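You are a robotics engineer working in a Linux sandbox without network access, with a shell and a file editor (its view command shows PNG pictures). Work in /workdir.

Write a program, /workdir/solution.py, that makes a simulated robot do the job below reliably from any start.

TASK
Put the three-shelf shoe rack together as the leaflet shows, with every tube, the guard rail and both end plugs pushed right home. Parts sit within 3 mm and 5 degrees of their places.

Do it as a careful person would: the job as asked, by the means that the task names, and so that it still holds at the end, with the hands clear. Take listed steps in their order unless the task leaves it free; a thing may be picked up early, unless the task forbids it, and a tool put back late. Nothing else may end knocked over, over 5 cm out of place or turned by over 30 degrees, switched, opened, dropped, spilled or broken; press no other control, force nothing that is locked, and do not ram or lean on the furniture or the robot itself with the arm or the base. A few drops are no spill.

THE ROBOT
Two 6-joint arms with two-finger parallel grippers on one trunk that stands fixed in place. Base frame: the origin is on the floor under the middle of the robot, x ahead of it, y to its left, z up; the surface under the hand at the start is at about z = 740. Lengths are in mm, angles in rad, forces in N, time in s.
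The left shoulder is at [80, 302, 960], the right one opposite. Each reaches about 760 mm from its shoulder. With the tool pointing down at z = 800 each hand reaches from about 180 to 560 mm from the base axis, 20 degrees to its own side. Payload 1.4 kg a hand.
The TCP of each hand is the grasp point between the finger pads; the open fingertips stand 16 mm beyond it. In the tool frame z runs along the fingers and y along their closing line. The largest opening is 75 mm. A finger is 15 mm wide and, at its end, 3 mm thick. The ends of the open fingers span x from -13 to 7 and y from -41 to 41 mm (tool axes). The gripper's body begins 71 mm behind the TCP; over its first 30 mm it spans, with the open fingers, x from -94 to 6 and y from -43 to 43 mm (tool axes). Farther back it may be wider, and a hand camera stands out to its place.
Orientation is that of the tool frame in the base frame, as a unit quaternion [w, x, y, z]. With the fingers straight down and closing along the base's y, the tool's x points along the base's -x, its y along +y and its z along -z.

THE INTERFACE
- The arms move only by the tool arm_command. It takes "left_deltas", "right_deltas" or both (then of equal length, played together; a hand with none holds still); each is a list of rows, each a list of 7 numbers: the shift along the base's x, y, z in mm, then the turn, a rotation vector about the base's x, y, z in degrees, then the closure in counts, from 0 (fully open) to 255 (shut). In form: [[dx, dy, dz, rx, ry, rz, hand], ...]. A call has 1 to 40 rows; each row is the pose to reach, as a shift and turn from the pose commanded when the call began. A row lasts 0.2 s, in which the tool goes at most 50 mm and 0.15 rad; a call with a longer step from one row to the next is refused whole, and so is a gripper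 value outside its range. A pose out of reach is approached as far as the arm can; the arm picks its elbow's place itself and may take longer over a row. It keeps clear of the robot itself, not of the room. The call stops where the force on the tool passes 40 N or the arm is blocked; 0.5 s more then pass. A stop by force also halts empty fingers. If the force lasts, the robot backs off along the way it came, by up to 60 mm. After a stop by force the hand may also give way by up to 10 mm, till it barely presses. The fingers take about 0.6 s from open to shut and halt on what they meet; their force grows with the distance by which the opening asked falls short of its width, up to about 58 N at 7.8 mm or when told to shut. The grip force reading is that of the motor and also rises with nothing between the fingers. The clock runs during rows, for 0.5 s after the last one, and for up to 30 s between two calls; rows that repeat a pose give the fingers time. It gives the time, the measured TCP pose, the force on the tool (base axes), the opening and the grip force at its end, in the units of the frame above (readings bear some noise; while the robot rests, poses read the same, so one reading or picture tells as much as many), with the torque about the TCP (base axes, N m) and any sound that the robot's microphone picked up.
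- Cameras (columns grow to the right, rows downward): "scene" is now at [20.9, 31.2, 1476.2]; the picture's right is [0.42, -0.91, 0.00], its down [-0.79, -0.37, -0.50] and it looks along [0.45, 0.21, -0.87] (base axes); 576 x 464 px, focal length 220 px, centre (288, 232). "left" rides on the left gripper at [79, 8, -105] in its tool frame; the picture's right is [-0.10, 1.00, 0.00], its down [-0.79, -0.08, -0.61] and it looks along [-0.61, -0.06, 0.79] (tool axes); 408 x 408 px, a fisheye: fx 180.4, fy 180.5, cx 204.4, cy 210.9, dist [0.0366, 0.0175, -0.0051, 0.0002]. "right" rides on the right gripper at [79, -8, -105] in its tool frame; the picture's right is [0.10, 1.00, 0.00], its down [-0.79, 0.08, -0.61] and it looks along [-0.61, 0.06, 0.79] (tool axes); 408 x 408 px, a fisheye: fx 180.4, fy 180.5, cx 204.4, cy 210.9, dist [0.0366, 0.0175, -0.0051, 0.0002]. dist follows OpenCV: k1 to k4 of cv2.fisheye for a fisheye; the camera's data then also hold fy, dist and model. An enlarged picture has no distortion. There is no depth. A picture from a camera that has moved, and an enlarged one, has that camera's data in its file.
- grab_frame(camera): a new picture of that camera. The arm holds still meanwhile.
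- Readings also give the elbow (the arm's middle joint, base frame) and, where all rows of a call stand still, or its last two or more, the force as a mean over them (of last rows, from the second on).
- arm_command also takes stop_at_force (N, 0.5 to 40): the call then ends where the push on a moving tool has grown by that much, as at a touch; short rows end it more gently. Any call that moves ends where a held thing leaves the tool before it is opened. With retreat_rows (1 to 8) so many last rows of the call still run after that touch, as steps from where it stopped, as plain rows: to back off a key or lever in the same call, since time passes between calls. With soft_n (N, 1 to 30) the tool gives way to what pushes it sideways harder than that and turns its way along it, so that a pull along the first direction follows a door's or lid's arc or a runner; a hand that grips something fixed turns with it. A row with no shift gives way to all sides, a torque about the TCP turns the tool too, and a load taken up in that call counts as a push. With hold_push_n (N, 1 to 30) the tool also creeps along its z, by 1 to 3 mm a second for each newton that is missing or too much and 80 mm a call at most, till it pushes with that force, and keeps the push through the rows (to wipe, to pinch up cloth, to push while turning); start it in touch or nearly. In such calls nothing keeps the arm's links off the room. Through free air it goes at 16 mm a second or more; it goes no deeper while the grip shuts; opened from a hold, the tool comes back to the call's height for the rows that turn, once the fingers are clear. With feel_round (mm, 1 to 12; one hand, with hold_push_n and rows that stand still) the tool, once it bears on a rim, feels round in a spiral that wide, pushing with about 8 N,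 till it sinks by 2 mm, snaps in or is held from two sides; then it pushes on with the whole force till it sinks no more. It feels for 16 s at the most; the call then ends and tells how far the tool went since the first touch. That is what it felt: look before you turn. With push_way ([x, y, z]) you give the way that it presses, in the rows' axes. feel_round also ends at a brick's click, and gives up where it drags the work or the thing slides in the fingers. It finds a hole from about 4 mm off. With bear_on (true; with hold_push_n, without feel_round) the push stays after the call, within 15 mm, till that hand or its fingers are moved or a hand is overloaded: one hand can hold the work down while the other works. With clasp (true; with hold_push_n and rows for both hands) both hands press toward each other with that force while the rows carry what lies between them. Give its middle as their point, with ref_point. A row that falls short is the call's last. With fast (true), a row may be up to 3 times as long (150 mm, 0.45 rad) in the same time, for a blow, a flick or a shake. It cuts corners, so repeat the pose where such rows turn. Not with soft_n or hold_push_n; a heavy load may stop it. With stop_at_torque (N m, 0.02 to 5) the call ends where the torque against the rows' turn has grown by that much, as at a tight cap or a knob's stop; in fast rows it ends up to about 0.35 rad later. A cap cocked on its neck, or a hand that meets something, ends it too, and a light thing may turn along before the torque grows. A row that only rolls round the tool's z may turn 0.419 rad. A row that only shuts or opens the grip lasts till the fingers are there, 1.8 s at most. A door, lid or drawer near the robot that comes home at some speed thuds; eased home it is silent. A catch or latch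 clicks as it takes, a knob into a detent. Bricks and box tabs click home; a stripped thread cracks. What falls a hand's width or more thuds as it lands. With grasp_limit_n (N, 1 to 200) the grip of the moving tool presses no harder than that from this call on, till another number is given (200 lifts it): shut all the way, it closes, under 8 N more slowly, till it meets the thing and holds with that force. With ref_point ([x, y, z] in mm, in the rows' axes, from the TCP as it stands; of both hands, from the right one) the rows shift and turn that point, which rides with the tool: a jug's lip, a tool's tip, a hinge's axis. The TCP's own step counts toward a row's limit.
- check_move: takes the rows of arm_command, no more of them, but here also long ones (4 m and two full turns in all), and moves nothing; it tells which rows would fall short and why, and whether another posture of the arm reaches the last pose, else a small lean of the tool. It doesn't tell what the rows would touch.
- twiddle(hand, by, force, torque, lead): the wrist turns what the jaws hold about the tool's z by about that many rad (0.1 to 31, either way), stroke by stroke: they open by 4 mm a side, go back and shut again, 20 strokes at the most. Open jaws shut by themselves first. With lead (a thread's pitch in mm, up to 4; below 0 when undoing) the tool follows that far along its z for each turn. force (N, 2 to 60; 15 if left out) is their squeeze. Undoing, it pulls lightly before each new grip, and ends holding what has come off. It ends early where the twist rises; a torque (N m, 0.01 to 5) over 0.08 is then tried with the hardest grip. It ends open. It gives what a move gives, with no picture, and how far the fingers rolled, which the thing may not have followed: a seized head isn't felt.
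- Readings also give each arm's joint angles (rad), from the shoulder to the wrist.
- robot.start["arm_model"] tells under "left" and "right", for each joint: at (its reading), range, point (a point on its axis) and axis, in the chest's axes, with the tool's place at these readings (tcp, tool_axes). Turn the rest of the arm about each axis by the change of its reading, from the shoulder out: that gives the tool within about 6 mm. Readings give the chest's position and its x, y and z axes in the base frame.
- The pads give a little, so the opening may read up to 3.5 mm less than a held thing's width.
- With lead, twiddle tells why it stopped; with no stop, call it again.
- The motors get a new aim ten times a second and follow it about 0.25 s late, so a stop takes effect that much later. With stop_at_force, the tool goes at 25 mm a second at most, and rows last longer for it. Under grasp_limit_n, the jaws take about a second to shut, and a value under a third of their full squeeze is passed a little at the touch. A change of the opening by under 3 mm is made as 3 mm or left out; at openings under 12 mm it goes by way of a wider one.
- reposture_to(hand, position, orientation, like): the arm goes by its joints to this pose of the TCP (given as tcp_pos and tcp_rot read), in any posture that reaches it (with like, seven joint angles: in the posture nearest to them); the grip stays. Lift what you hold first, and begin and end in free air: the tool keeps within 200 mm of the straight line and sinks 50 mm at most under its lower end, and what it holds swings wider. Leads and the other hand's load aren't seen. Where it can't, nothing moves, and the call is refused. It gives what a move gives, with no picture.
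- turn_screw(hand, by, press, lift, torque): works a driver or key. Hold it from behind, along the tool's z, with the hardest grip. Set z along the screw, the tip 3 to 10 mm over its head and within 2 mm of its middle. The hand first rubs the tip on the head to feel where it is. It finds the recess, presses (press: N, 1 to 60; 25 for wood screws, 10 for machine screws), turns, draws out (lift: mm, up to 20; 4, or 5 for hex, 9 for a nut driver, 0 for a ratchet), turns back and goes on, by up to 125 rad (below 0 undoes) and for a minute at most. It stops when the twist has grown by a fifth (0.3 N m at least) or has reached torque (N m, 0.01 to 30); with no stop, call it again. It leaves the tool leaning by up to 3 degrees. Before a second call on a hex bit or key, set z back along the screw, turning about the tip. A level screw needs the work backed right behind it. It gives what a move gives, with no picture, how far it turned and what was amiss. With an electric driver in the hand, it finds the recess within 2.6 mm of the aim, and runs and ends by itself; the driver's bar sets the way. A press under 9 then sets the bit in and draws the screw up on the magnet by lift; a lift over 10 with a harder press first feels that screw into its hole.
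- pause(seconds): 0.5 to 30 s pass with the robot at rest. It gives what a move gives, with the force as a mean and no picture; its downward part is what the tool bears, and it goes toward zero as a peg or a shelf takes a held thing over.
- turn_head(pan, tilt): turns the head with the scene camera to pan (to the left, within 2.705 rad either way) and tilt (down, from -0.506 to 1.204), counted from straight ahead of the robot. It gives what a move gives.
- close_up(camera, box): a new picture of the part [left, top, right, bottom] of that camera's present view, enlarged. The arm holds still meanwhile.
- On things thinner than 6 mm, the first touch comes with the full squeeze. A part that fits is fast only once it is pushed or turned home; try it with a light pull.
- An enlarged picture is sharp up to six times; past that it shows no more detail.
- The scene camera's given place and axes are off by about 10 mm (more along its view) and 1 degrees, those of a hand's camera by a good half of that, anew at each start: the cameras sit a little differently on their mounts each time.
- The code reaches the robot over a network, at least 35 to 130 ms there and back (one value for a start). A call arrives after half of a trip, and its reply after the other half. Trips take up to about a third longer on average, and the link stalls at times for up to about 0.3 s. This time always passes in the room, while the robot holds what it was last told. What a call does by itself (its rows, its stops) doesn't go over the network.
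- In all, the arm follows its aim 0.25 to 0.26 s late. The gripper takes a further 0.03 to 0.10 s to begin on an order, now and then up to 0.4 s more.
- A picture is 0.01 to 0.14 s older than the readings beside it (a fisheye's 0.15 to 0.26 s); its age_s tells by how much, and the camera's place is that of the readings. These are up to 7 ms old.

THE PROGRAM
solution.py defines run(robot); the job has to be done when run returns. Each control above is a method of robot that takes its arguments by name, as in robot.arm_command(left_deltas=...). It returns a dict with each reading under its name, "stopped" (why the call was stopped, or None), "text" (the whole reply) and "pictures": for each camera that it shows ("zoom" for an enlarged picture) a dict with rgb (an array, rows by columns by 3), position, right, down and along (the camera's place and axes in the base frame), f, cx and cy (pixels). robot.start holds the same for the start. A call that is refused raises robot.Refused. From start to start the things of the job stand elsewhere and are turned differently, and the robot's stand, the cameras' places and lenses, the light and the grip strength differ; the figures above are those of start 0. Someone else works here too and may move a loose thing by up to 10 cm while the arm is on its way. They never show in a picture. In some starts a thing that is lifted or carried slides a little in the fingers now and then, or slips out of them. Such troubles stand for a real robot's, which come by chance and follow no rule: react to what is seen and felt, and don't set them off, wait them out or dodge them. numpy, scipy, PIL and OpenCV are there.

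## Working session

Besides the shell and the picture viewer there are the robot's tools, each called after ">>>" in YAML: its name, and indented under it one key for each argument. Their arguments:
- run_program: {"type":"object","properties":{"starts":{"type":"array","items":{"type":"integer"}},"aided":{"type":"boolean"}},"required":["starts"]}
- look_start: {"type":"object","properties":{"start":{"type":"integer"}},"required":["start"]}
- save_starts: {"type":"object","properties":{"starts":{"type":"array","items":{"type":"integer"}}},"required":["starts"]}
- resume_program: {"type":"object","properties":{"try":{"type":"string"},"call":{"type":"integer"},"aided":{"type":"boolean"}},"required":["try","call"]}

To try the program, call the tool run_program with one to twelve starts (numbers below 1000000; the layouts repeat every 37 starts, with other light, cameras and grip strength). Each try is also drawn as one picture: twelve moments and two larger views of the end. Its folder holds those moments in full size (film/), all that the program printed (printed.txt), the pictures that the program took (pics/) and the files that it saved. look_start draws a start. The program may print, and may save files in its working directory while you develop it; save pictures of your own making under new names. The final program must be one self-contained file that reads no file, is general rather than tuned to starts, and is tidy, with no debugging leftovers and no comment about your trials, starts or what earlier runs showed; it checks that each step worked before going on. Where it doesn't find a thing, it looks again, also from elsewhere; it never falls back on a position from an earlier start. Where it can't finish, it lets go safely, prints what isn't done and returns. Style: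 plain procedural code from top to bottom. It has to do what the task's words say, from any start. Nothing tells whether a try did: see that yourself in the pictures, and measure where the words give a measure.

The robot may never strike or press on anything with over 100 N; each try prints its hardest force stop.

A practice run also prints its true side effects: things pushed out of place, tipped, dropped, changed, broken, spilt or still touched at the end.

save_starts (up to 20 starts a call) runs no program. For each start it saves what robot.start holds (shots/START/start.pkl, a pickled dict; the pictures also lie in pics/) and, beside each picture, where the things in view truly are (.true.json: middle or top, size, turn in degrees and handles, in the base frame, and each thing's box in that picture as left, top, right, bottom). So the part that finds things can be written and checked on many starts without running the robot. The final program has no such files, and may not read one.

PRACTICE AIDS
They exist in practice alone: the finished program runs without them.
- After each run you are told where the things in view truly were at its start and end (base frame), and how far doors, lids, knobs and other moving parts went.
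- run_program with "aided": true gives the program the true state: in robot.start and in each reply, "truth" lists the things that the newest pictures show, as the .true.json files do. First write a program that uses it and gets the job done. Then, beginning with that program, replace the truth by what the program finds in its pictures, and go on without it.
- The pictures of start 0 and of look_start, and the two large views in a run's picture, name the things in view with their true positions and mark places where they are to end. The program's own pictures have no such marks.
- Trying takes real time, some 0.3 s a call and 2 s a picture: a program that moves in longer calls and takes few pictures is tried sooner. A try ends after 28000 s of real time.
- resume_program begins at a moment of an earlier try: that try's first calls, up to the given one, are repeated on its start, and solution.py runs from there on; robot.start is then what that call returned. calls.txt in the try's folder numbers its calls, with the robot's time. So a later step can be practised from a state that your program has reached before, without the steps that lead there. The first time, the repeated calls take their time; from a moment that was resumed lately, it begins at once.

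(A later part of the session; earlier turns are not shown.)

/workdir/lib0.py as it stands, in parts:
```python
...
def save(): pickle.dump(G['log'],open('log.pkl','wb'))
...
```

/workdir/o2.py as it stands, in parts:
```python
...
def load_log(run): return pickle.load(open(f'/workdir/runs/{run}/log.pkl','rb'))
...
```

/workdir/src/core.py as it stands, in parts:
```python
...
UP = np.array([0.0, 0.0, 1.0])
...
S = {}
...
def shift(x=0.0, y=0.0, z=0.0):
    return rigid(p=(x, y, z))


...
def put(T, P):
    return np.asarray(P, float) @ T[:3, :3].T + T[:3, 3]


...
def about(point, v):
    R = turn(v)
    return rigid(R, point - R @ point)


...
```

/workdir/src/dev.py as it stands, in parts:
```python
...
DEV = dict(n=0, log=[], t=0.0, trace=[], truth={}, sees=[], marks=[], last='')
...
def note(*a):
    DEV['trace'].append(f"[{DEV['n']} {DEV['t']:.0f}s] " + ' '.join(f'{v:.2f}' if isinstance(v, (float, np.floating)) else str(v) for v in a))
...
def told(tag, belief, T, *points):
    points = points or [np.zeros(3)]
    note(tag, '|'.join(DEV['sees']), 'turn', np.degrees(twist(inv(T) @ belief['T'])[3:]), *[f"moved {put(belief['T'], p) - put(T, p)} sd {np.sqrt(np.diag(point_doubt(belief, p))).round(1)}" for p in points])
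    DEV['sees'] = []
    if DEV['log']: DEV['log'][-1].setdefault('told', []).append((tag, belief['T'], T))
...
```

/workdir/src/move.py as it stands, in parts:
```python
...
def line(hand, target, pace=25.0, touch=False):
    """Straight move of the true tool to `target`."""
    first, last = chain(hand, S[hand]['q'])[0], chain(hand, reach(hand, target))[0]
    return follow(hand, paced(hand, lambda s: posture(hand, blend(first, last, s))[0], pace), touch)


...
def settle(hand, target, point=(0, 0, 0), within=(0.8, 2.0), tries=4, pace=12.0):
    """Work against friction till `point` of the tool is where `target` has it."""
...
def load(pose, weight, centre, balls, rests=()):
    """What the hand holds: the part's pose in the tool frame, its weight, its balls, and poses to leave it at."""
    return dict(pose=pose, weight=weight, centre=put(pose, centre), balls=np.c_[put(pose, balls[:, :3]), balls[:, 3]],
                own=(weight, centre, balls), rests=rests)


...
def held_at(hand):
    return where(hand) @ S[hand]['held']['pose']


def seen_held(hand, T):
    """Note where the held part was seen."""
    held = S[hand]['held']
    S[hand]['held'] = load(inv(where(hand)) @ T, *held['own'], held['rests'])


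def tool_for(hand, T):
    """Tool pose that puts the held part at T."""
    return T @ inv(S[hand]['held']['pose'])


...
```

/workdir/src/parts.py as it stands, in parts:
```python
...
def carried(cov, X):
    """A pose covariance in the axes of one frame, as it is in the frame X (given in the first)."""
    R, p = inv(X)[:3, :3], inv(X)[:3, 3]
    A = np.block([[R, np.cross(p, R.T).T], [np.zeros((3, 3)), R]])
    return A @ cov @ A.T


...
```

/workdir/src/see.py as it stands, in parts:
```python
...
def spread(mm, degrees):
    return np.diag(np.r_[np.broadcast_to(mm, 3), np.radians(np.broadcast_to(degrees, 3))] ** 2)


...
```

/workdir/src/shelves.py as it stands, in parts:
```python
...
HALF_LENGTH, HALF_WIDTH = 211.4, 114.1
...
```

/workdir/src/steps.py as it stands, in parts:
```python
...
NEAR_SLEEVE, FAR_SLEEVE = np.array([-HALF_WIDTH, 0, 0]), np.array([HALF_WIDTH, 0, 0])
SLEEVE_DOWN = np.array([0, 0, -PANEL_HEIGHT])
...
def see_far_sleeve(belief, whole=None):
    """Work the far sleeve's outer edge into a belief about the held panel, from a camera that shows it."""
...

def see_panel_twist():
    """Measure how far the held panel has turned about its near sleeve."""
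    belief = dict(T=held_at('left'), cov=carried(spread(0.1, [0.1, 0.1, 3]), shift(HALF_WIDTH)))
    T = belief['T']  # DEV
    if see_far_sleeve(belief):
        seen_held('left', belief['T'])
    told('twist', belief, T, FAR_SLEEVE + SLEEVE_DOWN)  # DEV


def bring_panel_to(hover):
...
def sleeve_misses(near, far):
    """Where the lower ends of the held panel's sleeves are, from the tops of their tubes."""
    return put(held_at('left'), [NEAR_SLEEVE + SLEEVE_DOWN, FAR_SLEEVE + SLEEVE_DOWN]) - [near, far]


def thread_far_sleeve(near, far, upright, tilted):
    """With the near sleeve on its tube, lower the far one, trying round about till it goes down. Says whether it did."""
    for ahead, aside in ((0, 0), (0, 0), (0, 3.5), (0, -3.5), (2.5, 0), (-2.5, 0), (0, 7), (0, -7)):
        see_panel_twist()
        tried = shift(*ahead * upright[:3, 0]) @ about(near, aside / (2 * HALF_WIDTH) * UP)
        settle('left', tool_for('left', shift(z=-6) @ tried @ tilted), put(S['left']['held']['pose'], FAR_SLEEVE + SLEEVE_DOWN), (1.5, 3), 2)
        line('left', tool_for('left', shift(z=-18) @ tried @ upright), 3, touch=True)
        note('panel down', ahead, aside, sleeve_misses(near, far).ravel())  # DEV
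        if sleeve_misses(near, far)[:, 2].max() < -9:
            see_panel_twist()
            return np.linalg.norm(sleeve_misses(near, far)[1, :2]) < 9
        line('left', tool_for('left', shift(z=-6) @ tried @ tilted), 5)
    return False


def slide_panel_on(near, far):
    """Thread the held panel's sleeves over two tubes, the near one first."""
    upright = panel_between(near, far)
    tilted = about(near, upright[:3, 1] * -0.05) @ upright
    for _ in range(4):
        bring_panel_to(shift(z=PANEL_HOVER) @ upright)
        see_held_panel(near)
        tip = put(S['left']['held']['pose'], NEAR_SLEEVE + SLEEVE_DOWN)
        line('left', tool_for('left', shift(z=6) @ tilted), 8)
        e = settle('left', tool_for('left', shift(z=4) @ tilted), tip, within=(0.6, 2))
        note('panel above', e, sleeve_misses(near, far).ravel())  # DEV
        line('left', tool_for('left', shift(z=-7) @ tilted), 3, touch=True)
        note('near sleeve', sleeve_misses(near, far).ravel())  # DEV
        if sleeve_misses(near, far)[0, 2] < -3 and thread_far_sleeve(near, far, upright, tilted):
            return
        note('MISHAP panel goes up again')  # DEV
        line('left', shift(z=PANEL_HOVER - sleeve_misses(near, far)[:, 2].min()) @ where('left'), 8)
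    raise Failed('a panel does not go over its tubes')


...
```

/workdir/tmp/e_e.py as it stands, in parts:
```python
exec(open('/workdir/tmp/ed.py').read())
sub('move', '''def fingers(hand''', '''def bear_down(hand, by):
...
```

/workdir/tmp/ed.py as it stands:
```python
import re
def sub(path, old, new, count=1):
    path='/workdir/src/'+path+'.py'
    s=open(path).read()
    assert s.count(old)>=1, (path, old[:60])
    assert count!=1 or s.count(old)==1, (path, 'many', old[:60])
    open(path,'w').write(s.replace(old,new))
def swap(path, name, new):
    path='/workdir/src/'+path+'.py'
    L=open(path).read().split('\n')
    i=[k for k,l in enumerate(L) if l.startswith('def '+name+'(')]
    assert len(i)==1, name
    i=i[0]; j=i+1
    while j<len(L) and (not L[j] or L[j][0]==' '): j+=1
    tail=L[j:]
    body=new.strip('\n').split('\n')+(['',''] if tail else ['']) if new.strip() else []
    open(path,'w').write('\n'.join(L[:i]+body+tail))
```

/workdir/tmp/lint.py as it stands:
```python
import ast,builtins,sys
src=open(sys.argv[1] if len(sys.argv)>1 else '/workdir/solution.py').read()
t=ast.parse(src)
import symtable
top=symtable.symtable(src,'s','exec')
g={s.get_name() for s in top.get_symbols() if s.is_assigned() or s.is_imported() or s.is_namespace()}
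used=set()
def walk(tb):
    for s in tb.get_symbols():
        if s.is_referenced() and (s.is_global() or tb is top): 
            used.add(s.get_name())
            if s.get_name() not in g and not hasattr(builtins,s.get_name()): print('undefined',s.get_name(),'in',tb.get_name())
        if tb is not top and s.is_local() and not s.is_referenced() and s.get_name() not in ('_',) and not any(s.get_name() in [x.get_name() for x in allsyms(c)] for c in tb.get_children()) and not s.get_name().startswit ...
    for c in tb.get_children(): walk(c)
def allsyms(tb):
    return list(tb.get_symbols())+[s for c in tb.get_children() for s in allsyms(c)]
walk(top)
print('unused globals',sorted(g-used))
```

```bash
cd /workdir && cat src/parts.py
```

```text
# ---------------------------------------------------------------- rods
# Tubes, sleeves, the rail and the plugs are seen by their outlines. An outline
# mark is (picture, point of the part, pixel where it shows, normal of the edge in
# mm per pixel). A belief is a part's pose and its covariance, in the part's axes.

def edge_strength(colours, along):
    """Colour gradients of a sampled strip, across (columns) and along it, after smoothing along it."""
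    smooth = cv2.GaussianBlur(np.sqrt(colours + 8), (0, 0), sigmaX=0.7, sigmaY=along)
    return np.gradient(smooth, axis=1), np.gradient(smooth, axis=0)


def nearness(k):
    """Weights for k steps to either side of where a thing is expected."""
    return 1 - 0.3 * np.linspace(-1, 1, 2 * k + 1) ** 2


def rod_sides(picture, T, A, B, radius, reach, tilt=None, slack=0.05):
    """Marks on both sides of a rod whose axis runs from A to B in the frame T (camera-from-part), a score, and the miss of its radius."""
    A, B, eye_at = np.array(A, float), np.array(B, float), inv(T)[:3, 3]
    side = unit(np.cross(B - A, A - eye_at))
    spacing = max(0.6 * np.linalg.norm((A + B) / 2 - eye_at) / picture['f'], reach / 70)
    k, w = int(reach / spacing), radius / spacing
    m = int((reach if tilt is None else tilt) / spacing) + 1
    n = k + m + int(w) + 4
    colours, inside = sample(picture, put(T, np.linspace(A, B, 96)[:, None] + np.arange(-n, n + 1)[:, None] * spacing * side))
    rows = np.flatnonzero(inside[:, n])
    if len(rows) < 30:
        return [], 0.0, 0.0
    across, along = (np.linalg.norm(g, axis=2)[rows] for g in edge_strength(colours, 0.8))
    along *= spacing / (np.linalg.norm(B - A) / 95)
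    strength = (np.log1p(across / 0.05) * across ** 2 / (across ** 2 + 6 * along ** 2 + 1e-6) * inside[rows]).astype(np.float32)
    size = strength.shape[::-1]
    profile = np.array([cv2.warpAffine(strength, np.float32([[1, 2 * s / size[1], -s], [0, 1, 0]]), size,
                                       flags=cv2.INTER_LINEAR | cv2.WARP_INVERSE_MAP).mean(0) for s in range(-m - 2, m + 3)])
    ridge = (profile - cv2.GaussianBlur(profile, (0, 0), sigmaX=4, sigmaY=0.1) * 0.5).clip(0)
    loose = max(1, int(round(slack * w)))
    best = cv2.dilate(ridge, np.ones((3, 2 * loose + 1), np.uint8))
    columns = np.arange(n - k, n + k + 1)
    pair = np.sqrt(best[2:-2, columns - int(round(w))] * best[2:-2, columns + int(round(w))])
    j, i = np.unravel_index((pair * nearness(m)[:, None] * nearness(k)).argmax(), pair.shape)
    ends = A + (B - A) * rows[[0, -1], None] / 95
    marks, miss = [], -radius
    for sign in (-1, 1):
        column = columns[i] + sign * int(round(w))
        u = peak(np.pad(profile[j:j + 5, column - loose - 1:column + loose + 2], 1, 'edge') - 1e-3 * np.pad(np.zeros((5, 2 * loose + 3)), 1, constant_values=1))[0]
        offset, slope = u[0] + column - loose - 2 - n, u[1] + j - m - 3
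        miss += sign * offset * spacing / 2
        seen = pixels(picture, put(T, ends + np.outer(offset + slope * np.array([-1, 1]), side) * spacing))
        normal = unit((seen[1] - seen[0])[::-1] * [1, -1])
        size = (pixels(picture, put(T, ends + side)) - pixels(picture, put(T, ends))) @ normal
        marks += [(picture, end + sign * radius * side, pixel, normal / s) for end, pixel, s in zip(ends, seen, size)]
    return marks, pair[j, i], abs(miss)


def rod_end(picture, T, end, outward, radius, reach, plain):
    """Mark on the outline of a rod's flat end, and a score. A plain rod ends at the first clear edge."""
    end, outward, eye_at = np.array(end, float), unit(outward), inv(T)[:3, 3]
    view = unit(end - eye_at)
    side = unit(np.cross(outward, view))
    bulge = np.cross(outward, side) * np.copysign(1, view @ outward)
    spacing = 0.6 * np.linalg.norm(end - eye_at) / picture['f'] / np.linalg.norm(np.cross(outward, view))
    angles = np.arcsin(np.linspace(-0.75, 0.75, 15))
    arc = end + radius * (np.outer(np.sin(angles), side) + np.outer(np.cos(angles), bulge))
    k = int(reach / spacing) + 1
    colours, inside = sample(picture, put(T, arc[:, None] + np.arange(-k, k + 1)[:, None] * spacing * outward))
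    profile = (np.log1p(np.linalg.norm(edge_strength(colours, 0.5)[0], axis=2) / 0.05) * inside).mean(0)
    if plain:
        clear = (profile[:-1] > 1.35) & (np.diff(profile) < 0)
        profile[clear.argmax() + 2:] *= 1 - clear.any()
    u, score = peak(np.outer([0.5, 1, 0.5], profile * nearness(k)))
    seen = pixels(picture, put(T, arc[7] + np.outer([u[0] - k, u[0] - k + 1], outward) * spacing))
    return [(picture, arc[7], seen[0], unit(seen[1] - seen[0]) * put(T, end)[2] / picture['f'] * abs(put(T, view + eye_at)[2]))], score


def take_marks(belief, marks, tolerance=0.3):
    """Work marks into a belief, unless they are at odds with it."""
    T, prior = belief['T'], belief['cov']
    x, information, left = fit(lambda x: np.array([(pixels(picture, put(picture['from'] @ T @ nudge(x), point)) - seen) @ normal
                                                   for picture, point, seen, normal in marks]), prior, tolerance)
    surprise = x @ np.linalg.solve(prior, x) + left @ left / tolerance ** 2
    DEV['marks'].append((DEV['n'], [(m[0].get('n'), m[2]) for m in marks]))  # DEV
    DEV['last'] = f'{surprise:.0f}'  # DEV
    if surprise > 20:
        return False
    belief.update(T=T @ nudge(x), cov=np.linalg.inv(information + np.linalg.inv(prior)))
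    return True


def point_doubt(belief, point):
    """Covariance of a point of the part, in the part's axes."""
    J = np.c_[np.eye(3), np.cross(np.eye(3), point).T]
    return J @ belief['cov'] @ J.T


def unhidden(picture, points, skip):
    """Which points of the table frame are hidden neither by things nor by an arm."""
    towards = inv(picture['from'])[:3, 3] - points
    length = np.minimum(np.linalg.norm(towards, axis=1, keepdims=True) - 25, 400)
    along = points[:, None] + (towards / np.linalg.norm(towards, axis=1, keepdims=True) * length)[:, None] * np.linspace(0.04, 1, 60)[:, None]
    free = distances(along.reshape(-1, 3))[[name not in skip and name != 'board' for name in S['boxes']]].min(0, initial=99) > 1
    for hand in {'left', 'right'} - {picture['eye']}:
        centres, radii = balls(hand, S[hand]['q'], S[hand]['gap'], None)
        free &= (np.linalg.norm(along.reshape(-1, 1, 3) - centres, axis=2) > radii + 3).all(1)
    return free.reshape(len(points), -1).all(1)


def see_sides(belief, picture, A, B, radius, skip=(), tolerance=0.3):
    points = np.linspace(A, B, 16)
    points = points[unhidden(picture, put(belief['T'], points), skip)] if picture else points[:0]
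    if len(points) < 5:
        return False
    T, A, B = picture['from'] @ belief['T'], points[0], points[-1]
    side = unit(np.cross(B - A, A - inv(T)[:3, 3]))
    reach = 1.5 + 3 * np.sqrt(max(side @ point_doubt(belief, p) @ side for p in (A, B)))
    lever = np.cross((B - A) / 2, side)
    marks, score, miss = rod_sides(picture, T, A, B, radius, reach, 0.7 + 3 * np.sqrt(lever @ belief['cov'][3:, 3:] @ lever))
    DEV['last'] = '-'  # DEV
    used = score > 0.7 and take_marks(belief, marks, max(tolerance, miss))
    DEV['sees'].append(f"{picture['eye']} sides {score:.1f} s{DEV['last']}{'' if used else ' NO'}")  # DEV
    return used


def see_end(belief, picture, end, outward, radius, skip=(), plain=False):
    if not picture or not unhidden(picture, put(belief['T'], [end + 5 * np.asarray(outward)]), skip)[0]:
        return False
    T = picture['from'] @ belief['T']
    view = unit(end - inv(T)[:3, 3])
    normal = (outward - view * (view @ outward)) / (1 - (view @ outward) ** 2)
    marks, score = rod_end(picture, T, end, outward, radius, 1.5 + 3 * np.sqrt(normal @ point_doubt(belief, end) @ normal), plain)
    DEV['last'] = '-'  # DEV
    used = score > 1.0 and take_marks(belief, marks)
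    DEV['sees'].append(f"{picture['eye']} end {score:.1f} s{DEV['last']}{'' if used else ' NO'}")  # DEV
    return used


def see_mouth(belief, picture, centre, kind, skip=()):
    """Work a round opening that faces up the part's z into a belief."""
    if not picture or not unhidden(picture, put(belief['T'], [centre + 3 * UP]), skip)[0]:
        return False
    radius, wall, outer, least = kind
    T = picture['from'] @ belief['T']
    view = unit(centre - inv(T)[:3, 3])
    onto = (np.eye(3) - np.outer(view, UP) / view[2])[:2]
    reach = 2 + 3 * np.sqrt(np.linalg.eigvalsh(onto @ point_doubt(belief, centre) @ onto.T).max())
    seen, score = find_ring(picture, T, centre, min(reach, 40), radius, wall, outer)
    marks = [(picture, np.array(centre, float), pixels(picture, put(T, seen)), normal * put(T, seen)[2] / picture['f']) for normal in np.eye(2)]
    DEV['last'] = '-'  # DEV
    used = score > least and take_marks(belief, marks)
    DEV['sees'].append(f"{picture['eye']} mouth {score:.2f} s{DEV['last']}{'' if used else ' NO'}")  # DEV
    return used


def see_cloth_edge(belief, picture, A, B, radius):
    """Work into a belief the outline of the sleeve from A to B, beyond which no printed cloth shows."""
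    if not picture:
        return False
    T, middle = picture['from'] @ belief['T'], (A + B) / 2
    side = unit(np.cross(B - A, A - inv(T)[:3, 3]))
    side *= np.sign(side[0])
    offsets = np.arange(-24, 52, 0.25)
    colours, inside = sample(picture, put(T, np.linspace(A, B, 80)[:, None] + offsets[:, None] * side))
    cloth = np.r_[0, np.cumsum((vivid(colours) & inside).mean(0))]
    before, after = (cloth[10:-30] - cloth[:-40]) / 10, (cloth[40:] - cloth[10:-30]) / 30
    scores = (before - 2 * after) * (inside.mean(0)[39:] > 0.5)
    u = pixels(picture, put(T, middle + np.outer(offsets[scores.argmax() + 10] + np.array([0, 1]), side)))
    DEV['last'] = '-'  # DEV
    used = scores.max() > 0.4 and take_marks(belief, [(picture, middle + radius * side, u[0], (u[1] - u[0]) / np.sum((u[1] - u[0]) ** 2))], 0.8)
    DEV['sees'].append(f"{picture['eye']} edge {scores.max():.2f} {offsets[scores.argmax() + 10] - radius:.1f} s{DEV['last']}{'' if used else ' NO'}")  # DEV
    return used


def carried(cov, X):
    """A pose covariance in the axes of one frame, as it is in the frame X (given in the first)."""
    R, p = inv(X)[:3, :3], inv(X)[:3, 3]
    A = np.block([[R, np.cross(p, R.T).T], [np.zeros((3, 3)), R]])
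    return A @ cov @ A.T


def held_belief(hand, mm, degrees):
    """Belief about the held part, which may have shifted and turned in the fingers by so much (tool axes)."""
    return dict(T=held_at(hand), cov=carried(spread(mm, degrees), S[hand]['held']['pose']))


def add_arm_doubt(belief, hand):
    """Widen a belief that rests on a hand's camera by how well that camera's place is known."""
    H = camera_slopes(hand)
    belief['cov'] = belief['cov'] + carried(3 * H @ S[hand]['cov'] @ H.T, eye(hand) @ belief['T'])


def sight_mouth(hand, picture, point, kind):
    """Let the arm learn from an opening whose place is known."""
    seen, score = find_ring(picture, picture['from'], point, 7, *kind[:3]) if picture else (point, 0)
    DEV['sees'].append(f"sight {score:.2f} {seen - point}")  # DEV
    if score > kind[3]:
        learn_point(hand, picture, point, seen)
    return score > kind[3]


def openings(picture, z, radius, wall, outer, least):
    """Dark round openings that lie level at height z, as (place, score), best first."""
    height, width = picture['rgb'].shape[:2]
    plane = picture['from'] @ shift(z=z)
    corners = on_plane(picture, plane, np.array([[0, 0], [width, 0], [0, height], [width, height]], float))
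    centre, reach = (corners.min(0) + corners.max(0)) / 2, min(np.ptp(corners, axis=0).max() / 2, 300)
    scores = ring_scores(picture, plane, centre, reach, radius, wall, 0.8, outer)
    best = np.argwhere((scores == cv2.dilate(scores, np.ones((11, 11), np.uint8))) & (scores > least))
    found = [(centre + [*(u[::-1] - len(scores) // 2) * 0.8, z], scores[tuple(u)]) for u in best]
    return sorted(found, key=lambda f: -f[1])


def blueness(picture, P):
    """Share of some points of the table frame that show the blue of the cloth."""
    colours, inside = sample(picture, put(picture['from'], np.reshape(P, (1, -1, 3))))
    return np.mean(inside & (colours[..., 2] + 4 > 1.45 * (colours[..., 0] + 4)))


def distinct(found, apart):
    """The best of every cluster of (place, score, ...), best first."""
    kept = []
    for one in sorted(found, key=lambda f: -f[1]):
        if all(np.linalg.norm(one[0] - other[0]) > apart for other in kept):
            kept.append(one)
    return kept


# ---------------------------------------------------------------- the loose parts
# A tube's frame lies at its top. A panel's lies in the middle of its upper edge
# and the rail's in the middle of its bar, with x along them. All have z up.

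BOARD_Z = 751.0
TUBE_LENGTH, TUBE_RADIUS = 165.0, 5.0
PANEL_HEIGHT, SLEEVE_RADIUS = 122.0, 8.0
RAIL_HEIGHT = 75.5
PLUG_TOP, PLUG_RADIUS, PLUG_HEAD, PLUG_LENGTH = 778.0, 8.0, 11.0, 25.0
# Round openings: radius and width of the rim, weight of its outer edge, least score.
SOCKET_MOUTH, TUBE_MOUTH, SLEEVE_MOUTH = (6.8, 1.9, 0.25, 0.6), (5.4, 2.4, 0, 0.7), (7.0, 2.2, 0.15, 0.5)


def tube_score(picture, top, opening):
    """How well a dark opening, a shaft below it and that shaft's plain colour make a standing tube."""
    T = picture['from'] @ shift(*top)
    neck = rod_sides(picture, T, [0, 0, -8], [0, 0, -30], TUBE_RADIUS, 1.5, 0.6)[1]
    shaft = rod_sides(picture, T, [0, 0, -8], [0, 0, -135], TUBE_RADIUS, 4, 3.5)[1]
    colours = sample(picture, put(T, np.linspace([0, 0, -10], [0, 0, -130], 60)[None]))[0]
    busy = np.linalg.norm(np.diff(np.sqrt(colours[0] + 8), axis=0), axis=1).mean()
    return opening + 0.25 * min(neck, shaft, 1.4) - 0.5 * busy - blueness(picture, top + grid(-2, 2, -2, 2, 2))


def find_tubes(pictures, count, allowed):
    found = [(top, tube_score(picture, top, score)) for picture in pictures
             for top, score in openings(picture, BOARD_Z + TUBE_LENGTH, *TUBE_MOUTH)[:30] if allowed(top)]
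    found = distinct(found, 25)
    note('tubes', np.array([f[1] for f in found[:count + 2]]))  # DEV
    return [shift(*top) for top, score in found[:count] if score > 1.03]


def find_panels(pictures, count):
    mouths = distinct([(p, score, picture) for picture in pictures
                       for p, score in openings(picture, BOARD_Z + PANEL_HEIGHT, *SLEEVE_MOUTH)
                       if blueness(picture, p + grid(-4, 4, -4, 4, 2)) > 0.8], 12)
    found = []
    for (near, _, _), (far, _, _) in itertools.permutations(mouths[:14], 2):
        if abs(np.linalg.norm(far - near) - 2 * HALF_WIDTH) < 7 and far[1] > near[1]:
            edge = np.linspace(near, far, 60)[4:-4]
            score = max(blueness(p, edge) * rod_sides(p, p['from'], edge[0], edge[-1], 1.5, 1.5, 1.0)[1] for p in pictures)
            found.append(((near + far) / 2, score, np.arctan2(*(far - near)[1::-1])))
    note('panels', np.array([f[1] for f in distinct(found, 10)[:count + 2]]))  # DEV
    return [flat(*middle, yaw) for middle, score, yaw in distinct(found, 10)[:count] if score > 1.0]


def find_bar(pictures, x_range, y):
    """Rough pose of the rail's bar where it passes y; its place along itself is not found here."""
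    found = []
    for picture in pictures:
        for x in np.arange(*x_range, 20):
            T = flat(x, y, BOARD_Z + RAIL_HEIGHT + 2, np.pi / 2)
            marks, score, miss = rod_sides(picture, picture['from'] @ T, [-150, 0, 0], [150, 0, 0], TUBE_RADIUS, 12, 12)
            belief = dict(T=T, cov=spread([0.01, 20, 0.01], [0.01, 0.01, 5]))
            if marks and marks[1][1][0] - marks[0][1][0] > 150 and take_marks(belief, marks, max(0.5, miss)):
                T = belief['T']
                found.append((score * (1 - blueness(picture, put(T, grid(-100, 100, -3, 3, 3)))) ** 2, T))
    score, T = max(found, key=lambda f: f[0], default=(0, None))
    note('bar', score, None if T is None else twist(T))  # DEV
    return T if score > 1.0 else None


def blackness(picture, centre):
    """How much darker and greyer than the wood round it a plug's head at this place would be."""
    ring = np.array([[np.cos(a), np.sin(a), 0] for a in np.arange(16) * np.pi / 8])
    colours = np.log(sample(picture, put(picture['from'], centre + np.array([3 * ring, 6 * ring, 14 * ring])))[0] + 10)
    warmth = 1.5 * colours[..., 0] - colours[..., 2]
    return np.median(warmth[2]) - np.median(warmth[:2])


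def find_plugs(pictures, bounds, count):
    x0, x1, y0, y1 = bounds
    found = distinct([(p, score + blackness(picture, p)) for picture in pictures
                      for p, score in openings(picture, PLUG_TOP - 7, 11.0, 4.5, 0, 0.6)[:40] if x0 < p[0] < x1 and y0 < p[1] < y1], 20)
    note('plugs', np.array([[*f[0][:2], f[1]] for f in found[:count + 2]]).ravel())  # DEV
    return [shift(*p + 7 * UP) for p, score in found[:count] if score > 1.5]


def see_plug(belief, picture, skip):
    """Work the outline of a plug's head into a belief."""
    seen = see_sides(belief, picture, -2 * UP, (1 - PLUG_HEAD) * UP, PLUG_RADIUS, skip)
    return see_end(belief, picture, -PLUG_HEAD * UP, -UP, PLUG_RADIUS, skip) and seen


def see_plug_tip(belief, picture):
    """Work the rounded dark tip of a plug's stem into a belief."""
    if not picture:
        return False
    T, centre = picture['from'] @ belief['T'], (4 - PLUG_LENGTH) * UP
    view = unit(centre - inv(T)[:3, 3])
    side = unit(np.cross(UP, view))
    across = rigid(np.c_[np.cross(side, view), side, view], centre)
    reach = 2 + 3 * np.sqrt(np.linalg.eigvalsh(across[:3, :2].T @ point_doubt(belief, centre) @ across[:3, :2]).max())
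    seen, score = find_ring(picture, T @ across, np.zeros(3), reach, 5.5, 1.1, 0, 0.66)
    marks = [(picture, centre, pixels(picture, put(T @ across, seen)), normal * put(T, centre)[2] / picture['f']) for normal in np.eye(2)]
    DEV['last'] = '-'  # DEV
    used = score > 0.6 and take_marks(belief, marks, 0.4)
    DEV['sees'].append(f"{picture['eye']} tip {score:.2f} {seen[:2]} s{DEV['last']}{'' if used else ' NO'}")  # DEV
    return used
```

```bash
cd /workdir && awk -F'[][ ]' '$2>=185 && $2<=240' runs/049_start35/trace.txt | cut -c1-260; echo; awk -F'[][ ]' '$2>=375 && $2<=440' runs/049_start36/trace.txt | cut -c1-220
```

```text
[186 312s] there left sides 2.1 s5|left end 3.4 s0 turn [ 0.42 -0.43 -0.  ] moved [-1.22  0.78  0.17] sd [1.4 0.4 0.6]
[194 326s] show panel [0. 0. 0. 0. 0. 0.] 1.00
[197 334s] panel sight 0.96 [-0.12 -0.71  0.  ]|left sides 2.2 s1|left end 4.2 s0|scene sides 2.1 s0|scene end 3.8 s1|scene edge 0.89 -2.5 s0 turn [ 0.42 -0.39  0.37] moved [1.98 1.55 1.64] sd [0.5 0.5 0.6] moved [1.91 2.99 3.18] sd [0.5 1.1 1.7]
[200 339s] panel above [ 0.31 -0.32  0.26] [-0.41  0.32  3.73 -0.46  1.04 13.83]
[201 342s] near sleeve [ 1.01  0.11 -6.79  0.9   0.13  5.18]
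[202 342s] twist scene edge 0.77 -10.5 s1 turn [0.   0.   3.37] moved [-0.76 13.41 -0.07] sd [0.2 1.  0.4]
[205 348s] panel down 0 0 [ -0.27   2.36 -14.82  -0.13   3.55 -12.22]
[206 348s] twist scene edge 0.75 -2.0 s0 turn [0.   0.   0.63] moved [-0.13  2.52 -0.  ] sd [0.2 1.  0.4]
[207 351s] panel seated [2.46 1.47 2.71 2.42 1.98 5.56]
[209 355s]   missed by left [-1.54 -2.89 -2.62] [-1.01  0.6  -0.66]
[211 360s] see_shelf 102 [493.83 361.76 778.    -0.     0.   -89.16]
[212 360s]   rims [0.04 0.  ]
[212 360s] wall scene end 4.3 s0|scene sides 1.3 s2 turn [-0.03 -0.02  3.32] moved [0.13 0.09 1.02] sd [0.7 0.7 0.9] moved [-0.45 13.31  1.11] sd [0.7 1.4 1.3]
[212 360s] MISHAP panel is not down [np.False_, np.False_]
[213 360s] post scene mouth 1.00 s0|scene sides 1.2 s4 turn [-0.02 -0.03 -0.  ] moved [1.06 0.78 0.  ] sd [0.3 0.4 0. ]
[214 360s] post scene mouth 1.00 s0|scene sides 1.3 s1 turn [-0.03 -0.03 -0.  ] moved [-0.08 -0.01 -0.  ] sd [0.4 0.3 0. ]
[217 367s] there left sides 2.1 s2|left end 1.8 s1 turn [-0.58  0.12 -0.  ] moved [-0.02 -0.16 -1.69] sd [1.3 0.4 0.5]
[223 378s] show panel [0. 0. 0. 0. 0. 0.] 1.00
[226 380s] panel sight 0.96 [-0.67 -0.2   0.  ]|left sides 2.2 s0|left end 4.3 s0|scene sides 2.1 s2|scene end 3.8 s0|scene edge 0.89 -2.8 s0 turn [0.43 0.75 0.86] moved [0.   0.47 3.06] sd [0.5 0.5 0.6] moved [-0.04  3.92  0.12] sd [0.5 1.1 1.7]
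[227 382s] panel above [ 0.38 -0.22 -1.18] [-0.92  0.22  5.15 -0.04 -0.44 14.97]
[228 384s] near sleeve [-1.33 -0.32 -7.36 -0.56 -0.02  4.6 ]
[229 384s] twist scene edge 0.91 -0.8 s0 turn [0.   0.   0.25] moved [-0.01  0.99 -0.  ] sd [0.2 1.1 0.4]
[230 387s] panel down 0 0 [ -2.06  -0.45 -17.95  -1.01   1.54 -15.79]
[231 387s] twist scene edge 0.91 -0.2 s0 turn [0.   0.   0.08] moved [-0.01  0.32 -0.  ] sd [0.2 1.  0.4]
[232 390s] panel seated [0.04 1.36 1.38 0.02 1.98 3.15]
[236 399s] see_shelf 100 [493.83 362.11 778.    -0.     0.   -89.22]
[237 399s]   rims [0.96 1.  ]
[237 399s] wall scene end 3.6 s1|scene sides 1.4 s9 turn [ 0.14 -0.07 -0.79] moved [0.23 0.13 2.9 ] sd [0.7 0.7 1. ] moved [ 0.25 -3.04  3.17] sd [0.7 1.8 1.4]
[237 399s] CHECK lower_panels at call 237 real 590
[238 399s] see_shelf 89 [387.57 768.81 778.     0.    -0.     1.89]
[238 399s] shelf grip [-211.4   -20.     -7.     -1.79    1.79    0.69] 48.00 0.95

[377 681s] show panel [ -3.89 -29.53   0.     0.     0.    -0.26] 0.95
[378 689s]   missed by left [ 3.41 -1.76  3.17] [-0.44 -0.39 -0.15]
[381 689s] panel sight 1.00 [2.56 1.85 0.  ]|left sides 1.4 s1|left end 2.7 s0|scene sides 2.2 s11|scene end 3.8 s0|left edge 0.70 3.2 s0 turn [ 0.03 -0.96  0.82] moved [ 6.27  0.23 -2.63] sd [1.5 0.4 1.1] moved [6.22 3.
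[386 697s] panel above [ 0.26 -0.44 -0.62] [-0.87  0.44  4.59 -0.04  1.04 18.04]
[387 699s] near sleeve [ 0.25 -0.82 -3.52  1.09 -0.18  9.73]
[388 699s] twist left edge 0.70 0.8 s0 turn [0.   0.   0.19] moved [ 0.    0.75 -0.01] sd [0.2 0.8 0.4]
[391 705s] panel down 0 0 [ 6.26 -2.96 -4.83  7.29 -3.11  4.62]
[393 707s] twist left edge 0.69 0.8 s0 turn [0.   0.   0.19] moved [ 0.    0.75 -0.01] sd [0.2 0.8 0.4]
[396 713s] panel down 0 0 [ 4.56 -4.04 -5.08  5.66 -4.1   2.54]
[398 715s] twist left edge 0.69 1.0 s0 turn [0.   0.   0.25] moved [ 0.01  1.   -0.01] sd [0.2 0.8 0.4]
[400 719s] panel down 0 3.50 [ 4.33 -3.54 -5.06  5.38  0.24  3.8 ]
[402 720s] twist left edge 0.70 0.8 s0 turn [0.   0.   0.19] moved [-0.01  0.75 -0.  ] sd [0.2 0.8 0.4]
[405 727s] panel down 0 -3.50 [ 7.02 -3.81 -5.76  7.87 -9.68  5.15]
[407 728s] twist left edge 0.69 1.0 s0 turn [0.   0.   0.25] moved [ 0.03  1.   -0.01] sd [0.2 0.8 0.4]
[410 734s] panel down 2.50 0 [ 8.56 -2.32 -5.83  9.64 -2.52  2.52]
[412 736s] twist left edge 0.70 0.8 s0 turn [0.   0.   0.19] moved [ 0.    0.75 -0.01] sd [0.2 0.8 0.4]
[415 742s] panel down -2.50 0 [ 3.2  -5.24 -6.09  4.23 -6.35  3.15]
[417 744s] twist left edge 0.69 1.0 s0 turn [0.   0.   0.25] moved [ 0.    1.   -0.01] sd [0.2 0.8 0.4]
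[420 750s] panel down 0 7 [ 6.34 -1.87 -5.89  7.37  4.37  2.37]
[422 751s] twist left edge 0.68 1.2 s0 turn [0.   0.   0.31] moved [-0.03  1.25 -0.01] sd [0.2 0.8 0.4]
[425 758s] panel down 0 -7 [  3.76  -2.62  -6.07   4.66 -11.25   0.83]
[426 759s] MISHAP panel goes up again
[427 762s]   missed by left [ -6.79   3.82 -39.46] [ 3.93  6.63 -0.35]
[427 762s] show panel [ -3.89 -29.53   0.     0.     0.    -0.26] 0.95
[431 764s] panel sight 1.00 [-0.39 -2.25  0.  ]|left sides 1.5 s4|left end 3.2 s0|scene sides 2.2 s1|scene end 3.8 s1|left edge 0.71 6.2 s0 turn [-0.28 -0.09  1.5 ] moved [ 0.26 -0.62  0.95] sd [1.5 0.4 1.1] moved [0.22 
[436 771s] panel above [-0.34 -0.56 -1.52] [-0.27  0.56  5.48  0.7  -0.05 16.11]
[437 773s] near sleeve [-0.49  0.1  -7.34  0.43 -0.42  4.36]
[438 773s] twist left edge 0.70 1.8 s0 turn [0.   0.   0.44] moved [ 0.01  1.75 -0.  ] sd [0.2 0.8 0.4]
[439 776s] panel down 0 0 [  0.6   -1.66 -18.36   1.81  -1.44 -15.93]
[440 776s] twist left edge 0.68 0.2 s0 turn [0.   0.   0.06] moved [ 0.    0.25 -0.  ] sd [0.2 0.8 0.4]
```

```bash
cd /workdir && cat o2.py | head -60; cat > tmp/j1.py <<'E'
exec(open('/workdir/o2.py').read())
L=load_log(sys.argv[1])
for e in L:
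    if int(sys.argv[2])<=e['n']<=int(sys.argv[3]) and 'r' in e:
        r=e['r']; print(e['n'],e['name'],r['t'],r['left_tcp_pos'],np.round(r['left_joint angles'],3),r['left_contact_force'],r['left_finger_gap'],'cmd0',e['cmd0']['left'][:3,3],'row',np.round(list(e['rows'].values())[0],1) if e['rows'] else None, r['stopped'])
E
python3 tmp/j1.py 049_start36 420 432
```

```text
# offline access to the program's functions
import sys,os,pickle
src=''.join(open(f'/workdir/src/{p}.py').read() for p in ['core','move','see','shelves','parts','steps'] if os.path.exists(f'/workdir/src/{p}.py'))
exec(src.replace('def run(robot)','def job(robot)')); exec(open('/workdir/src/dev.py').read())
from PIL import Image
def load_state(p):
    S.update(pickle.load(open('/workdir/runs/'+p,'rb'))[0])
    for h in ('left','right'): S[h]['lengths']=arm_lengths(S[h])
    S.setdefault('chance',np.random.default_rng(0))
def tile(ims,cols,out='/workdir/tmp/a.png'):
    h=max(i.shape[0] for i in ims);w=max(i.shape[1] for i in ims)
    M=np.zeros((h*((len(ims)+cols-1)//cols),w*cols,3),np.uint8)
    for k,i in enumerate(ims):
        if i.ndim==2: i=np.dstack([i]*3)
        M[k//cols*h:k//cols*h+i.shape[0],k%cols*w:k%cols*w+i.shape[1]]=np.clip(i,0,255)
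    Image.fromarray(M).save(out)
import json,glob
def pics(run):
    """pictures of a run, in order, with call number n, C (camera-from-table), tool poses"""
    log=pickle.load(open(f'/workdir/runs/{run}/log.pkl','rb'))
    es=[e for e in log if 'pic' in e]
    fs=sorted(glob.glob(f'/workdir/runs/{run}/pics/*.png'),key=lambda f:int(os.path.basename(f).split('_')[0]))
    fs=[f for f in fs if not os.path.basename(f).startswith('000')]
    fs=fs[len(fs)-len(es):]
    out=[]
    for e,f in zip(es,fs):
        p=dict(e['pic']);p['rgb']=np.array(Image.open(f).convert('RGB'));p['n']=e['n'];p['C']=p['from']=e.get('C');p['tool']=e.get('tool');p['file']=f;p['truth']=e.get('truth');out.append(p)
    return out
def load_log(run): return pickle.load(open(f'/workdir/runs/{run}/log.pkl','rb'))
def mark(p,P,im=None,col=(0,255,0),r=2,C=None):
    im=p['rgb'].copy() if im is None else im
    for u in pixels(p,put(p['C'] if C is None else C,np.reshape(P,(-1,3)))):
        if np.abs(u).max()<5000: cv2.circle(im,tuple(int(round(v*16-8)) for v in u),int(r*16),col,1,cv2.LINE_AA,4)
    return im
def outline(p,T,z0,z1,r,im,col=(0,255,0),C=None):
    C=p['C'] if C is None else C
    X=C@T;e=inv(X)[:3,3];side=unit(np.cross([0,0,1],e))
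    for s in (-1,1): mark(p,put(T,np.linspace([0,0,z0],[0,0,z1],14)+s*r*side),im,col,0.5,C)
    a=np.linspace(0,6.28,16)
    for z in (z0,z1): mark(p,put(T,np.c_[r*np.cos(a),r*np.sin(a),a*0+z]),im,col,0.5,C)
    return im
def show(run,a,b,h='left'):
    load_state(run+'/end.pkl')
    for e in load_log(run):
        if a<=e['n']<=b and 'r' in e and h+'_deltas' in e['rows']:
            c=e['cmd0'][h]; s=np.array(e['rows'][h+'_deltas']); C=rigid(turn(np.radians(s[3:6]))@c[:3,:3], c[:3,3]+s[:3])
            q=np.array(e['r'][h+'_joint angles'])[JOINTS]
            print(e['n'],true_chain(h,q)[0][:3,3].round(1),'lag',(e['r'][h+'_tcp_pos']-C[:3,3]).round(1),'F',e['r'][h+'_contact_force'],'dq',((posture(h,C)[0]-q)*1000).round(),'miss',e.get('miss',np.zeros(3))[:3].round(1),'gap',e['r'][h+'_finger_gap'],'q',q)
420 arm_command 749.7 [499.5, 89.4, 1203.6] [0.54 0.18 0.   1.14 0.67 1.87 0.13] [-1.0, 0.4, 4.0] 14.6 cmd0 [ 490.36   91.07 1212.91] row [  8.6  -2.4 -15.7   0.1   3.6   0.7 255. ] None
421 arm_command 751.2 [492.7, 89.8, 1204.3] [0.55 0.15 0.   1.18 0.66 1.89 0.12] [1.3, -1.2, 4.7] 14.6 cmd0 [ 498.94   88.66 1197.26] row [ -7.6   0.9  15.    0.2  -3.4   0.1 255. ] None
423 arm_command 753.3 [491.2, 90.2, 1204.1] [0.54 0.12 0.   1.22 0.62 1.84 0.07] [0.9, -1.1, 3.8] 14.6 cmd0 [ 493.06   89.84 1213.13] row [ -1.3   0.   -0.7   0.3  -0.2  -3.8 255. ] None
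424 arm_command 754.9 [491.5, 89.8, 1203.9] [0.53 0.12 0.   1.22 0.62 1.81 0.07] [-0.7, -0.4, 3.5] 14.6 cmd0 [ 491.95   90.76 1212.97] row [  1.4  -1.3  -3.6  -0.7   1.1  -0.5 255. ] None
425 arm_command 757.7 [497.7, 88.7, 1203.5] [0.51 0.16 0.   1.15 0.67 1.78 0.09] [-1.3, -0.2, 5.4] 14.6 cmd0 [ 493.78   89.14 1209.83] row [  5.5  -0.1 -12.4   0.    3.3  -0.  255. ] None
426 arm_command 759.3 [490.8, 89.9, 1204.2] [0.53 0.13 0.   1.21 0.64 1.81 0.08] [0.6, -0.3, 3.6] 14.6 cmd0 [ 499.24   89.01 1197.46] row [ -7.6   1.1  15.    0.1  -3.5   0.1 255. ] None
427 arm_command 761.5 [484.3, 93.9, 1192.0] [0.53 0.21 0.   1.05 0.84 1.8  0.08] [-0.8, 0.0, -1.9] 14.6 cmd0 [ 491.61   90.03 1213.22] row [  1.6  -0.3  24.    0.2   0.5  -0.1 255. ] None
428 arm_command 763.6 [496.0, 89.7, 1230.5] [0.53 0.29 0.   0.83 0.91 1.82 0.11] [-0.4, 1.5, -1.2] 14.6 cmd0 [ 486.95   93.23 1197.41] row [ 11.4  -4.7  39.7  -3.6  -3.8   2.4 255. ] None
432 arm_command 765.8 [489.7, 87.8, 1218.1] [0.53 0.17 0.   1.09 0.72 1.81 0.08] [1.4, -0.4, 1.3] 14.6 cmd0 [ 497.85   88.45 1235.5 ] row [ -7.3  -1.4 -12.2  -0.1  -3.5  -2.  255. ] None
```

```bash
cd /workdir && cat > tmp/j2.py <<'E'
import re,glob,numpy as np,sys
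np.set_printoptions(precision=1,suppress=True,linewidth=200)
for f in sorted(sum([glob.glob(f'runs/{p}_*/trace.txt') for p in sys.argv[1:]],[])):
    L=open(f).read().split('\n'); out=[]
    for i,l in enumerate(L):
        if 'near sleeve' in l:
            v=np.array(re.search(r'\[([^\]]*)\]$',l).group(1).split(),float); s=f'n{v[2]:.0f}/f{v[5]:.0f}'
            if 'twist' in L[i+1]:
                m=np.array(re.search(r'moved \[([^\]]*)\]',L[i+1]).group(1).split(),float); s+=f' t{m[1]:.0f}'
            out.append(s)
        if 'panel down' in l:
            v=np.array(re.search(r'\[([^\]]*)\]$',l).group(1).split(),float)
            if 'twist' in L[i+1] and max(v[2],v[5])<-9:
                m=np.array(re.search(r'moved \[([^\]]*)\]',L[i+1]).group(1).split(),float)
                out.append(f'=> {np.linalg.norm(v[3:5]+m[:2]):.1f} |')
            else: out.append('x')
    print(f.split('/')[1],*out)
E
python3 tmp/j2.py 048 049
```

```text
048_start20 n-7/f6 t0 => 2.2 | n-6/f6 t1 => 0.7 | n-7/f4 t1 => 1.2 | n-6/f7 t0 => 2.1 |
048_start21 n-7/f5 t0 => 1.2 | n-5/f8 t2 => 0.2 | n-9/f3 t0 => 0.8 | n-7/f5 t1 => 2.9 |
048_start22 n-6/f6 t0 => 2.7 | n-7/f5 t-4 => 0.9 | n-6/f6 t0 => 0.6 | n-7/f4 t-1 => 2.9 |
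048_start23
048_start24 n-6/f6 t0 => 2.5 | n-6/f6 t1 => 1.7 | n-5/f7 t0 => 0.8 | n-8/f4 t-0 => 1.2 |
048_start25 n-8/f3 t0 => 0.8 | n-7/f3 t-0 => 1.9 |
048_start26 n-8/f3 t0 => 1.6 | n-5/f8 t1 => 1.5 | n-6/f5 t1 => 1.7 | n-8/f4 t-1 => 2.7 |
048_start27
048_start28 n-8/f4 t0 => 2.5 | n-6/f4 t2 => 1.0 | n-6/f5 t1 => 1.3 | n-7/f4 t2 => 2.1 |
049_start25 n-2/f10 n-4/f8 t0 => 2.4 | n-7/f5 t0 => 0.3 | n-7/f5 t0 => 0.9 | n-5/f8 t-3 => 3.8 |
049_start27 n-8/f5 t0 => 0.4 | n-7/f3 t-1 => 1.2 | n-6/f6 t0 => 1.6 | n-6/f5 t1 => 2.7 |
049_start29 n-1/f11 n-5/f8 t0 => 1.5 | n-6/f4 t1 => 1.2 | n-5/f7 t1 => 1.5 | n-6/f5 t0 => 1.9 |
049_start30 n-5/f8 t0 => 1.2 | n-6/f6 t1 => 1.1 | n-7/f5 t0 => 2.7 | n-6/f6 t1 => 0.7 |
049_start31 n-8/f4 t0 => 1.7 | n-9/f3 t1 => 1.3 | n-8/f2 t2 => 2.3 | n-7/f5 t-1 => 1.5 |
049_start32 n-6/f6 t0 => 1.4 | n-8/f4 t0 => 2.9 | n-7/f4 t0 => 2.8 | n-7/f4 t0 => 2.7 |
049_start33 n-4/f7 t0 => 0.9 | n-7/f5 t1 => 1.5 | n-5/f6 t1 => 1.4 | n-6/f5 t1 => 2.8 |
049_start34 n-7/f6 t0 => 0.9 | n-8/f4 t0 => 2.2 | n-4/f8 t0 => 2.2 | n-6/f6 t-2 => 2.3 |
049_start35 n-8/f3 t0 => 2.6 | n-7/f5 t13 => 6.1 | n-7/f5 t1 => 2.1 | n-7/f3 t0 => 0.2 |
049_start36 n-5/f6 t0 => 1.7 | n-6/f5 t1 => 1.8 | n-4/f10 t1 x x x x x x x x n-7/f4 t2 => 2.2 | n-6/f5 t-2 => 2.3 |
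```

```bash
cd /workdir && cat > tmp/e1.py <<'E'
exec(open('/workdir/tmp/ed.py').read())
swap('steps','see_panel_twist','''def see_panel_twist():
    """Measure how far the held panel has turned about its near sleeve. Says how far that puts the far one off."""
    T = held_at('left')
    belief = dict(T=T, cov=carried(spread(0.1, [0.1, 0.1, 3]), shift(HALF_WIDTH)))
    see_far_sleeve(belief)
    seen_held('left', belief['T'])
    told('twist', belief, T, FAR_SLEEVE + SLEEVE_DOWN)  # DEV
    return np.linalg.norm(put(belief['T'], FAR_SLEEVE) - put(T, FAR_SLEEVE))
''')
swap('steps','thread_far_sleeve','''def thread_far_sleeve(near, far, upright, tilted):
    """With the near sleeve on its tube, lower the far one, trying round about till it goes down. Says whether it did."""
    for ahead, aside in ((0, 0), (0, 0), (0, 3.5), (0, -3.5), (2.5, 0), (-2.5, 0), (0, 7), (0, -7)):
        tried = shift(*ahead * upright[:3, 0]) @ about(near, aside / (2 * HALF_WIDTH) * UP)
        for _ in range(3):
            off = see_panel_twist()
            settle('left', tool_for('left', shift(z=-10) @ tried @ tilted), put(S['left']['held']['pose'], FAR_SLEEVE + SLEEVE_DOWN), (1.5, 3), 2)
            if off < 4:
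                break
        line('left', tool_for('left', shift(z=-20) @ tried @ upright), 3, touch=True)
        note('panel down', ahead, aside, sleeve_misses(near, far).ravel())  # DEV
        depths = -sleeve_misses(near, far)[:, 2]
        if depths.min() > 10 or depths[0] < 7:
            see_panel_twist()
            return depths.min() > 10 and np.linalg.norm(sleeve_misses(near, far)[1, :2]) < 5.5
        line('left', tool_for('left', shift(z=-10) @ tried @ tilted), 5)
    return False
''')
sub('steps',"upright[:3, 1] * -0.05)","upright[:3, 1] * -0.075)")
sub('steps',"line('left', tool_for('left', shift(z=-7) @ tilted), 3, touch=True)","line('left', tool_for('left', shift(z=-11) @ tilted), 3, touch=True)")
sub('steps',"if sleeve_misses(near, far)[0, 2] < -3 and","if sleeve_misses(near, far)[0, 2] < -6 and")
E
python3 tmp/e1.py; python3 tmp/lint.py | grep -v "unused local"; ls runs/049_start35/ runs/049_start35/film | head -60; cat runs/049_start35/printed.txt | tail -5; grep -n "MISHAP\|STOP\|plan panel\|meeting\|base " runs/049_start35/trace.txt | cut -c1-200
```

```text
unused globals ['_copy', 'go_on', 'knobs', 'run', 'state', 'tr', 'trt']
runs/049_start35/:
base_shelf.pkl
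calls.txt
end.pkl
film
film.png
log.pkl
lower_panels.pkl
lower_tubes.pkl
middle_shelf.pkl
pics
printed.txt
ready.pkl
solution.py
trace.txt
upper_tubes.pkl

runs/049_start35/film:
00_0s.png
01_35s.png
02_61s.png
03_104s.png
04_149s.png
05_217s.png
06_274s.png
07_380s.png
08_533s.png
09_667s.png
10_676s.png
11_689s.png
Stopped, as no panel is found that can be brought to the rack. Not done: the upper panels, the top shelf, the guard rail, the end plugs.
65:[152 252s] plan panel 2 65.00 -6.00 [-114.73    0.07  -11.64] 0.84
82:[182 305s] plan panel 2 50.00 -6.00 [-115.06    0.1   -11.85] 0.89
97:[212 360s] MISHAP panel is not down [np.False_, np.False_]
167:[358 615s] plan panel 0 40.00 -11.00 [-116.17    0.4   -11.23] 0.84
183:[386 665s] MISHAP no panel is found that can be brought to the rack
196:[399 665s] MISHAP no panel is found that can be brought to the rack
209:[412 665s] MISHAP no panel is found that can be brought to the rack
222:[425 665s] MISHAP no panel is found that can be brought to the rack
235:[438 665s] MISHAP no panel is found that can be brought to the rack
248:[451 665s] MISHAP no panel is found that can be brought to the rack
249:[451 665s] STOP no panel is found that can be brought to the rack
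```

>>> look_start:
  start: 23

```text
t: 0.0
left_tcp_pos: [298.7, 337.4, 978.6]
left_tcp_rot: [-0.001, 0.003, 1.0, 0.002]
left_contact_force: [-1.1, -0.1, 0.0]
left_torque: [0.03, 0.0, -0.02]
left_finger_gap: 74.9
left_grip_force: 0.0
left_joint angles: [-0.127, 0.049, 0.0, 1.78, 1.312, 1.576, -0.134]
left_elbow: [93.0, 304.1, 1223.9]
right_tcp_pos: [309.7, -298.2, 979.8]
right_tcp_rot: [0.009, -0.004, 1.0, 0.003]
right_contact_force: [-0.4, -0.1, 0.1]
right_torque: [-0.01, 0.0, 0.02]
right_finger_gap: 74.9
right_grip_force: 0.1
right_joint angles: [0.003, 0.065, 0.0, 1.756, 1.304, 1.564, -0.003]
right_elbow: [97.0, -299.9, 1222.9]
chest position: [0.0, 0.0, 960.1]
chest axes: [[1.0, 0.0, 0.0], [0.0, 1.0, 0.0], [0.0, 0.0, 1.0]]
head pan, tilt: [0.433, 1.14]
pictures: runs/050_start23/pics/000_scene.png, runs/050_start23/pics/000_right.png, runs/050_start23/pics/000_left.png
```

```bash
cd /workdir && python3 -c "
from PIL import Image
a=Image.open('runs/050_start23/pics/000_scene.png'); print(a.size); a.resize((a.width*2,a.height*2),Image.LANCZOS).save('tmp/a.png')
"; python3 - <<'E'
import json,glob
for s in (8,):
    t=json.load(open(glob.glob(f'/workdir/shots/{s}/pics/*scene.true.json')[0]))
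    t=t['things'] if isinstance(t,dict) else t
    for x in t: print({k:v for k,v in x.items() if k in ('name','centre','size','yaw')})
E
```

```text
(576, 464)
{'name': 'printed rack shelf', 'centre': [501.0, 358.0, 759.0], 'size': [440.0, 244.0, 38.0], 'yaw': -88.0}
{'name': 'printed rack shelf', 'centre': [400.0, 750.0, 759.0], 'size': [440.0, 244.0, 38.0], 'yaw': 0.0}
{'name': 'printed rack shelf', 'centre': [410.0, -70.0, 759.0], 'size': [440.0, 244.0, 38.0], 'yaw': 0.0}
{'name': 'upright rack tube', 'centre': [261.0, 304.0, 833.0], 'size': [10.0, 10.0, 165.0], 'yaw': -91.0}
{'name': 'upright rack tube', 'centre': [260.0, 252.0, 833.0], 'size': [10.0, 10.0, 165.0], 'yaw': -91.0}
{'name': 'upright rack tube', 'centre': [260.0, 200.0, 833.0], 'size': [10.0, 10.0, 165.0], 'yaw': -91.0}
{'name': 'upright rack tube', 'centre': [259.0, 148.0, 833.0], 'size': [10.0, 10.0, 165.0], 'yaw': -91.0}
{'name': 'upright rack tube', 'centre': [317.0, 303.0, 833.0], 'size': [10.0, 10.0, 165.0], 'yaw': -91.0}
{'name': 'upright rack tube', 'centre': [316.0, 251.0, 833.0], 'size': [10.0, 10.0, 165.0], 'yaw': -91.0}
{'name': 'upright rack tube', 'centre': [316.0, 200.0, 833.0], 'size': [10.0, 10.0, 165.0], 'yaw': -91.0}
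{'name': 'upright rack tube', 'centre': [315.0, 147.0, 833.0], 'size': [10.0, 10.0, 165.0], 'yaw': -91.0}
{'name': 'stiff rack panel', 'centre': [213.0, 475.0, 812.0], 'size': [244.0, 16.0, 122.0], 'yaw': -91.0}
{'name': 'stiff rack panel', 'centre': [250.0, 476.0, 812.0], 'size': [244.0, 16.0, 122.0], 'yaw': -91.0}
{'name': 'stiff rack panel', 'centre': [287.0, 474.0, 812.0], 'size': [244.0, 16.0, 122.0], 'yaw': -91.0}
{'name': 'stiff rack panel', 'centre': [324.0, 474.0, 812.0], 'size': [244.0, 16.0, 122.0], 'yaw': -91.0}
{'name': 'rack end plug', 'centre': [210.0, 270.0, 766.0], 'size': [16.0, 16.0, 25.0], 'yaw': -91.0}
```

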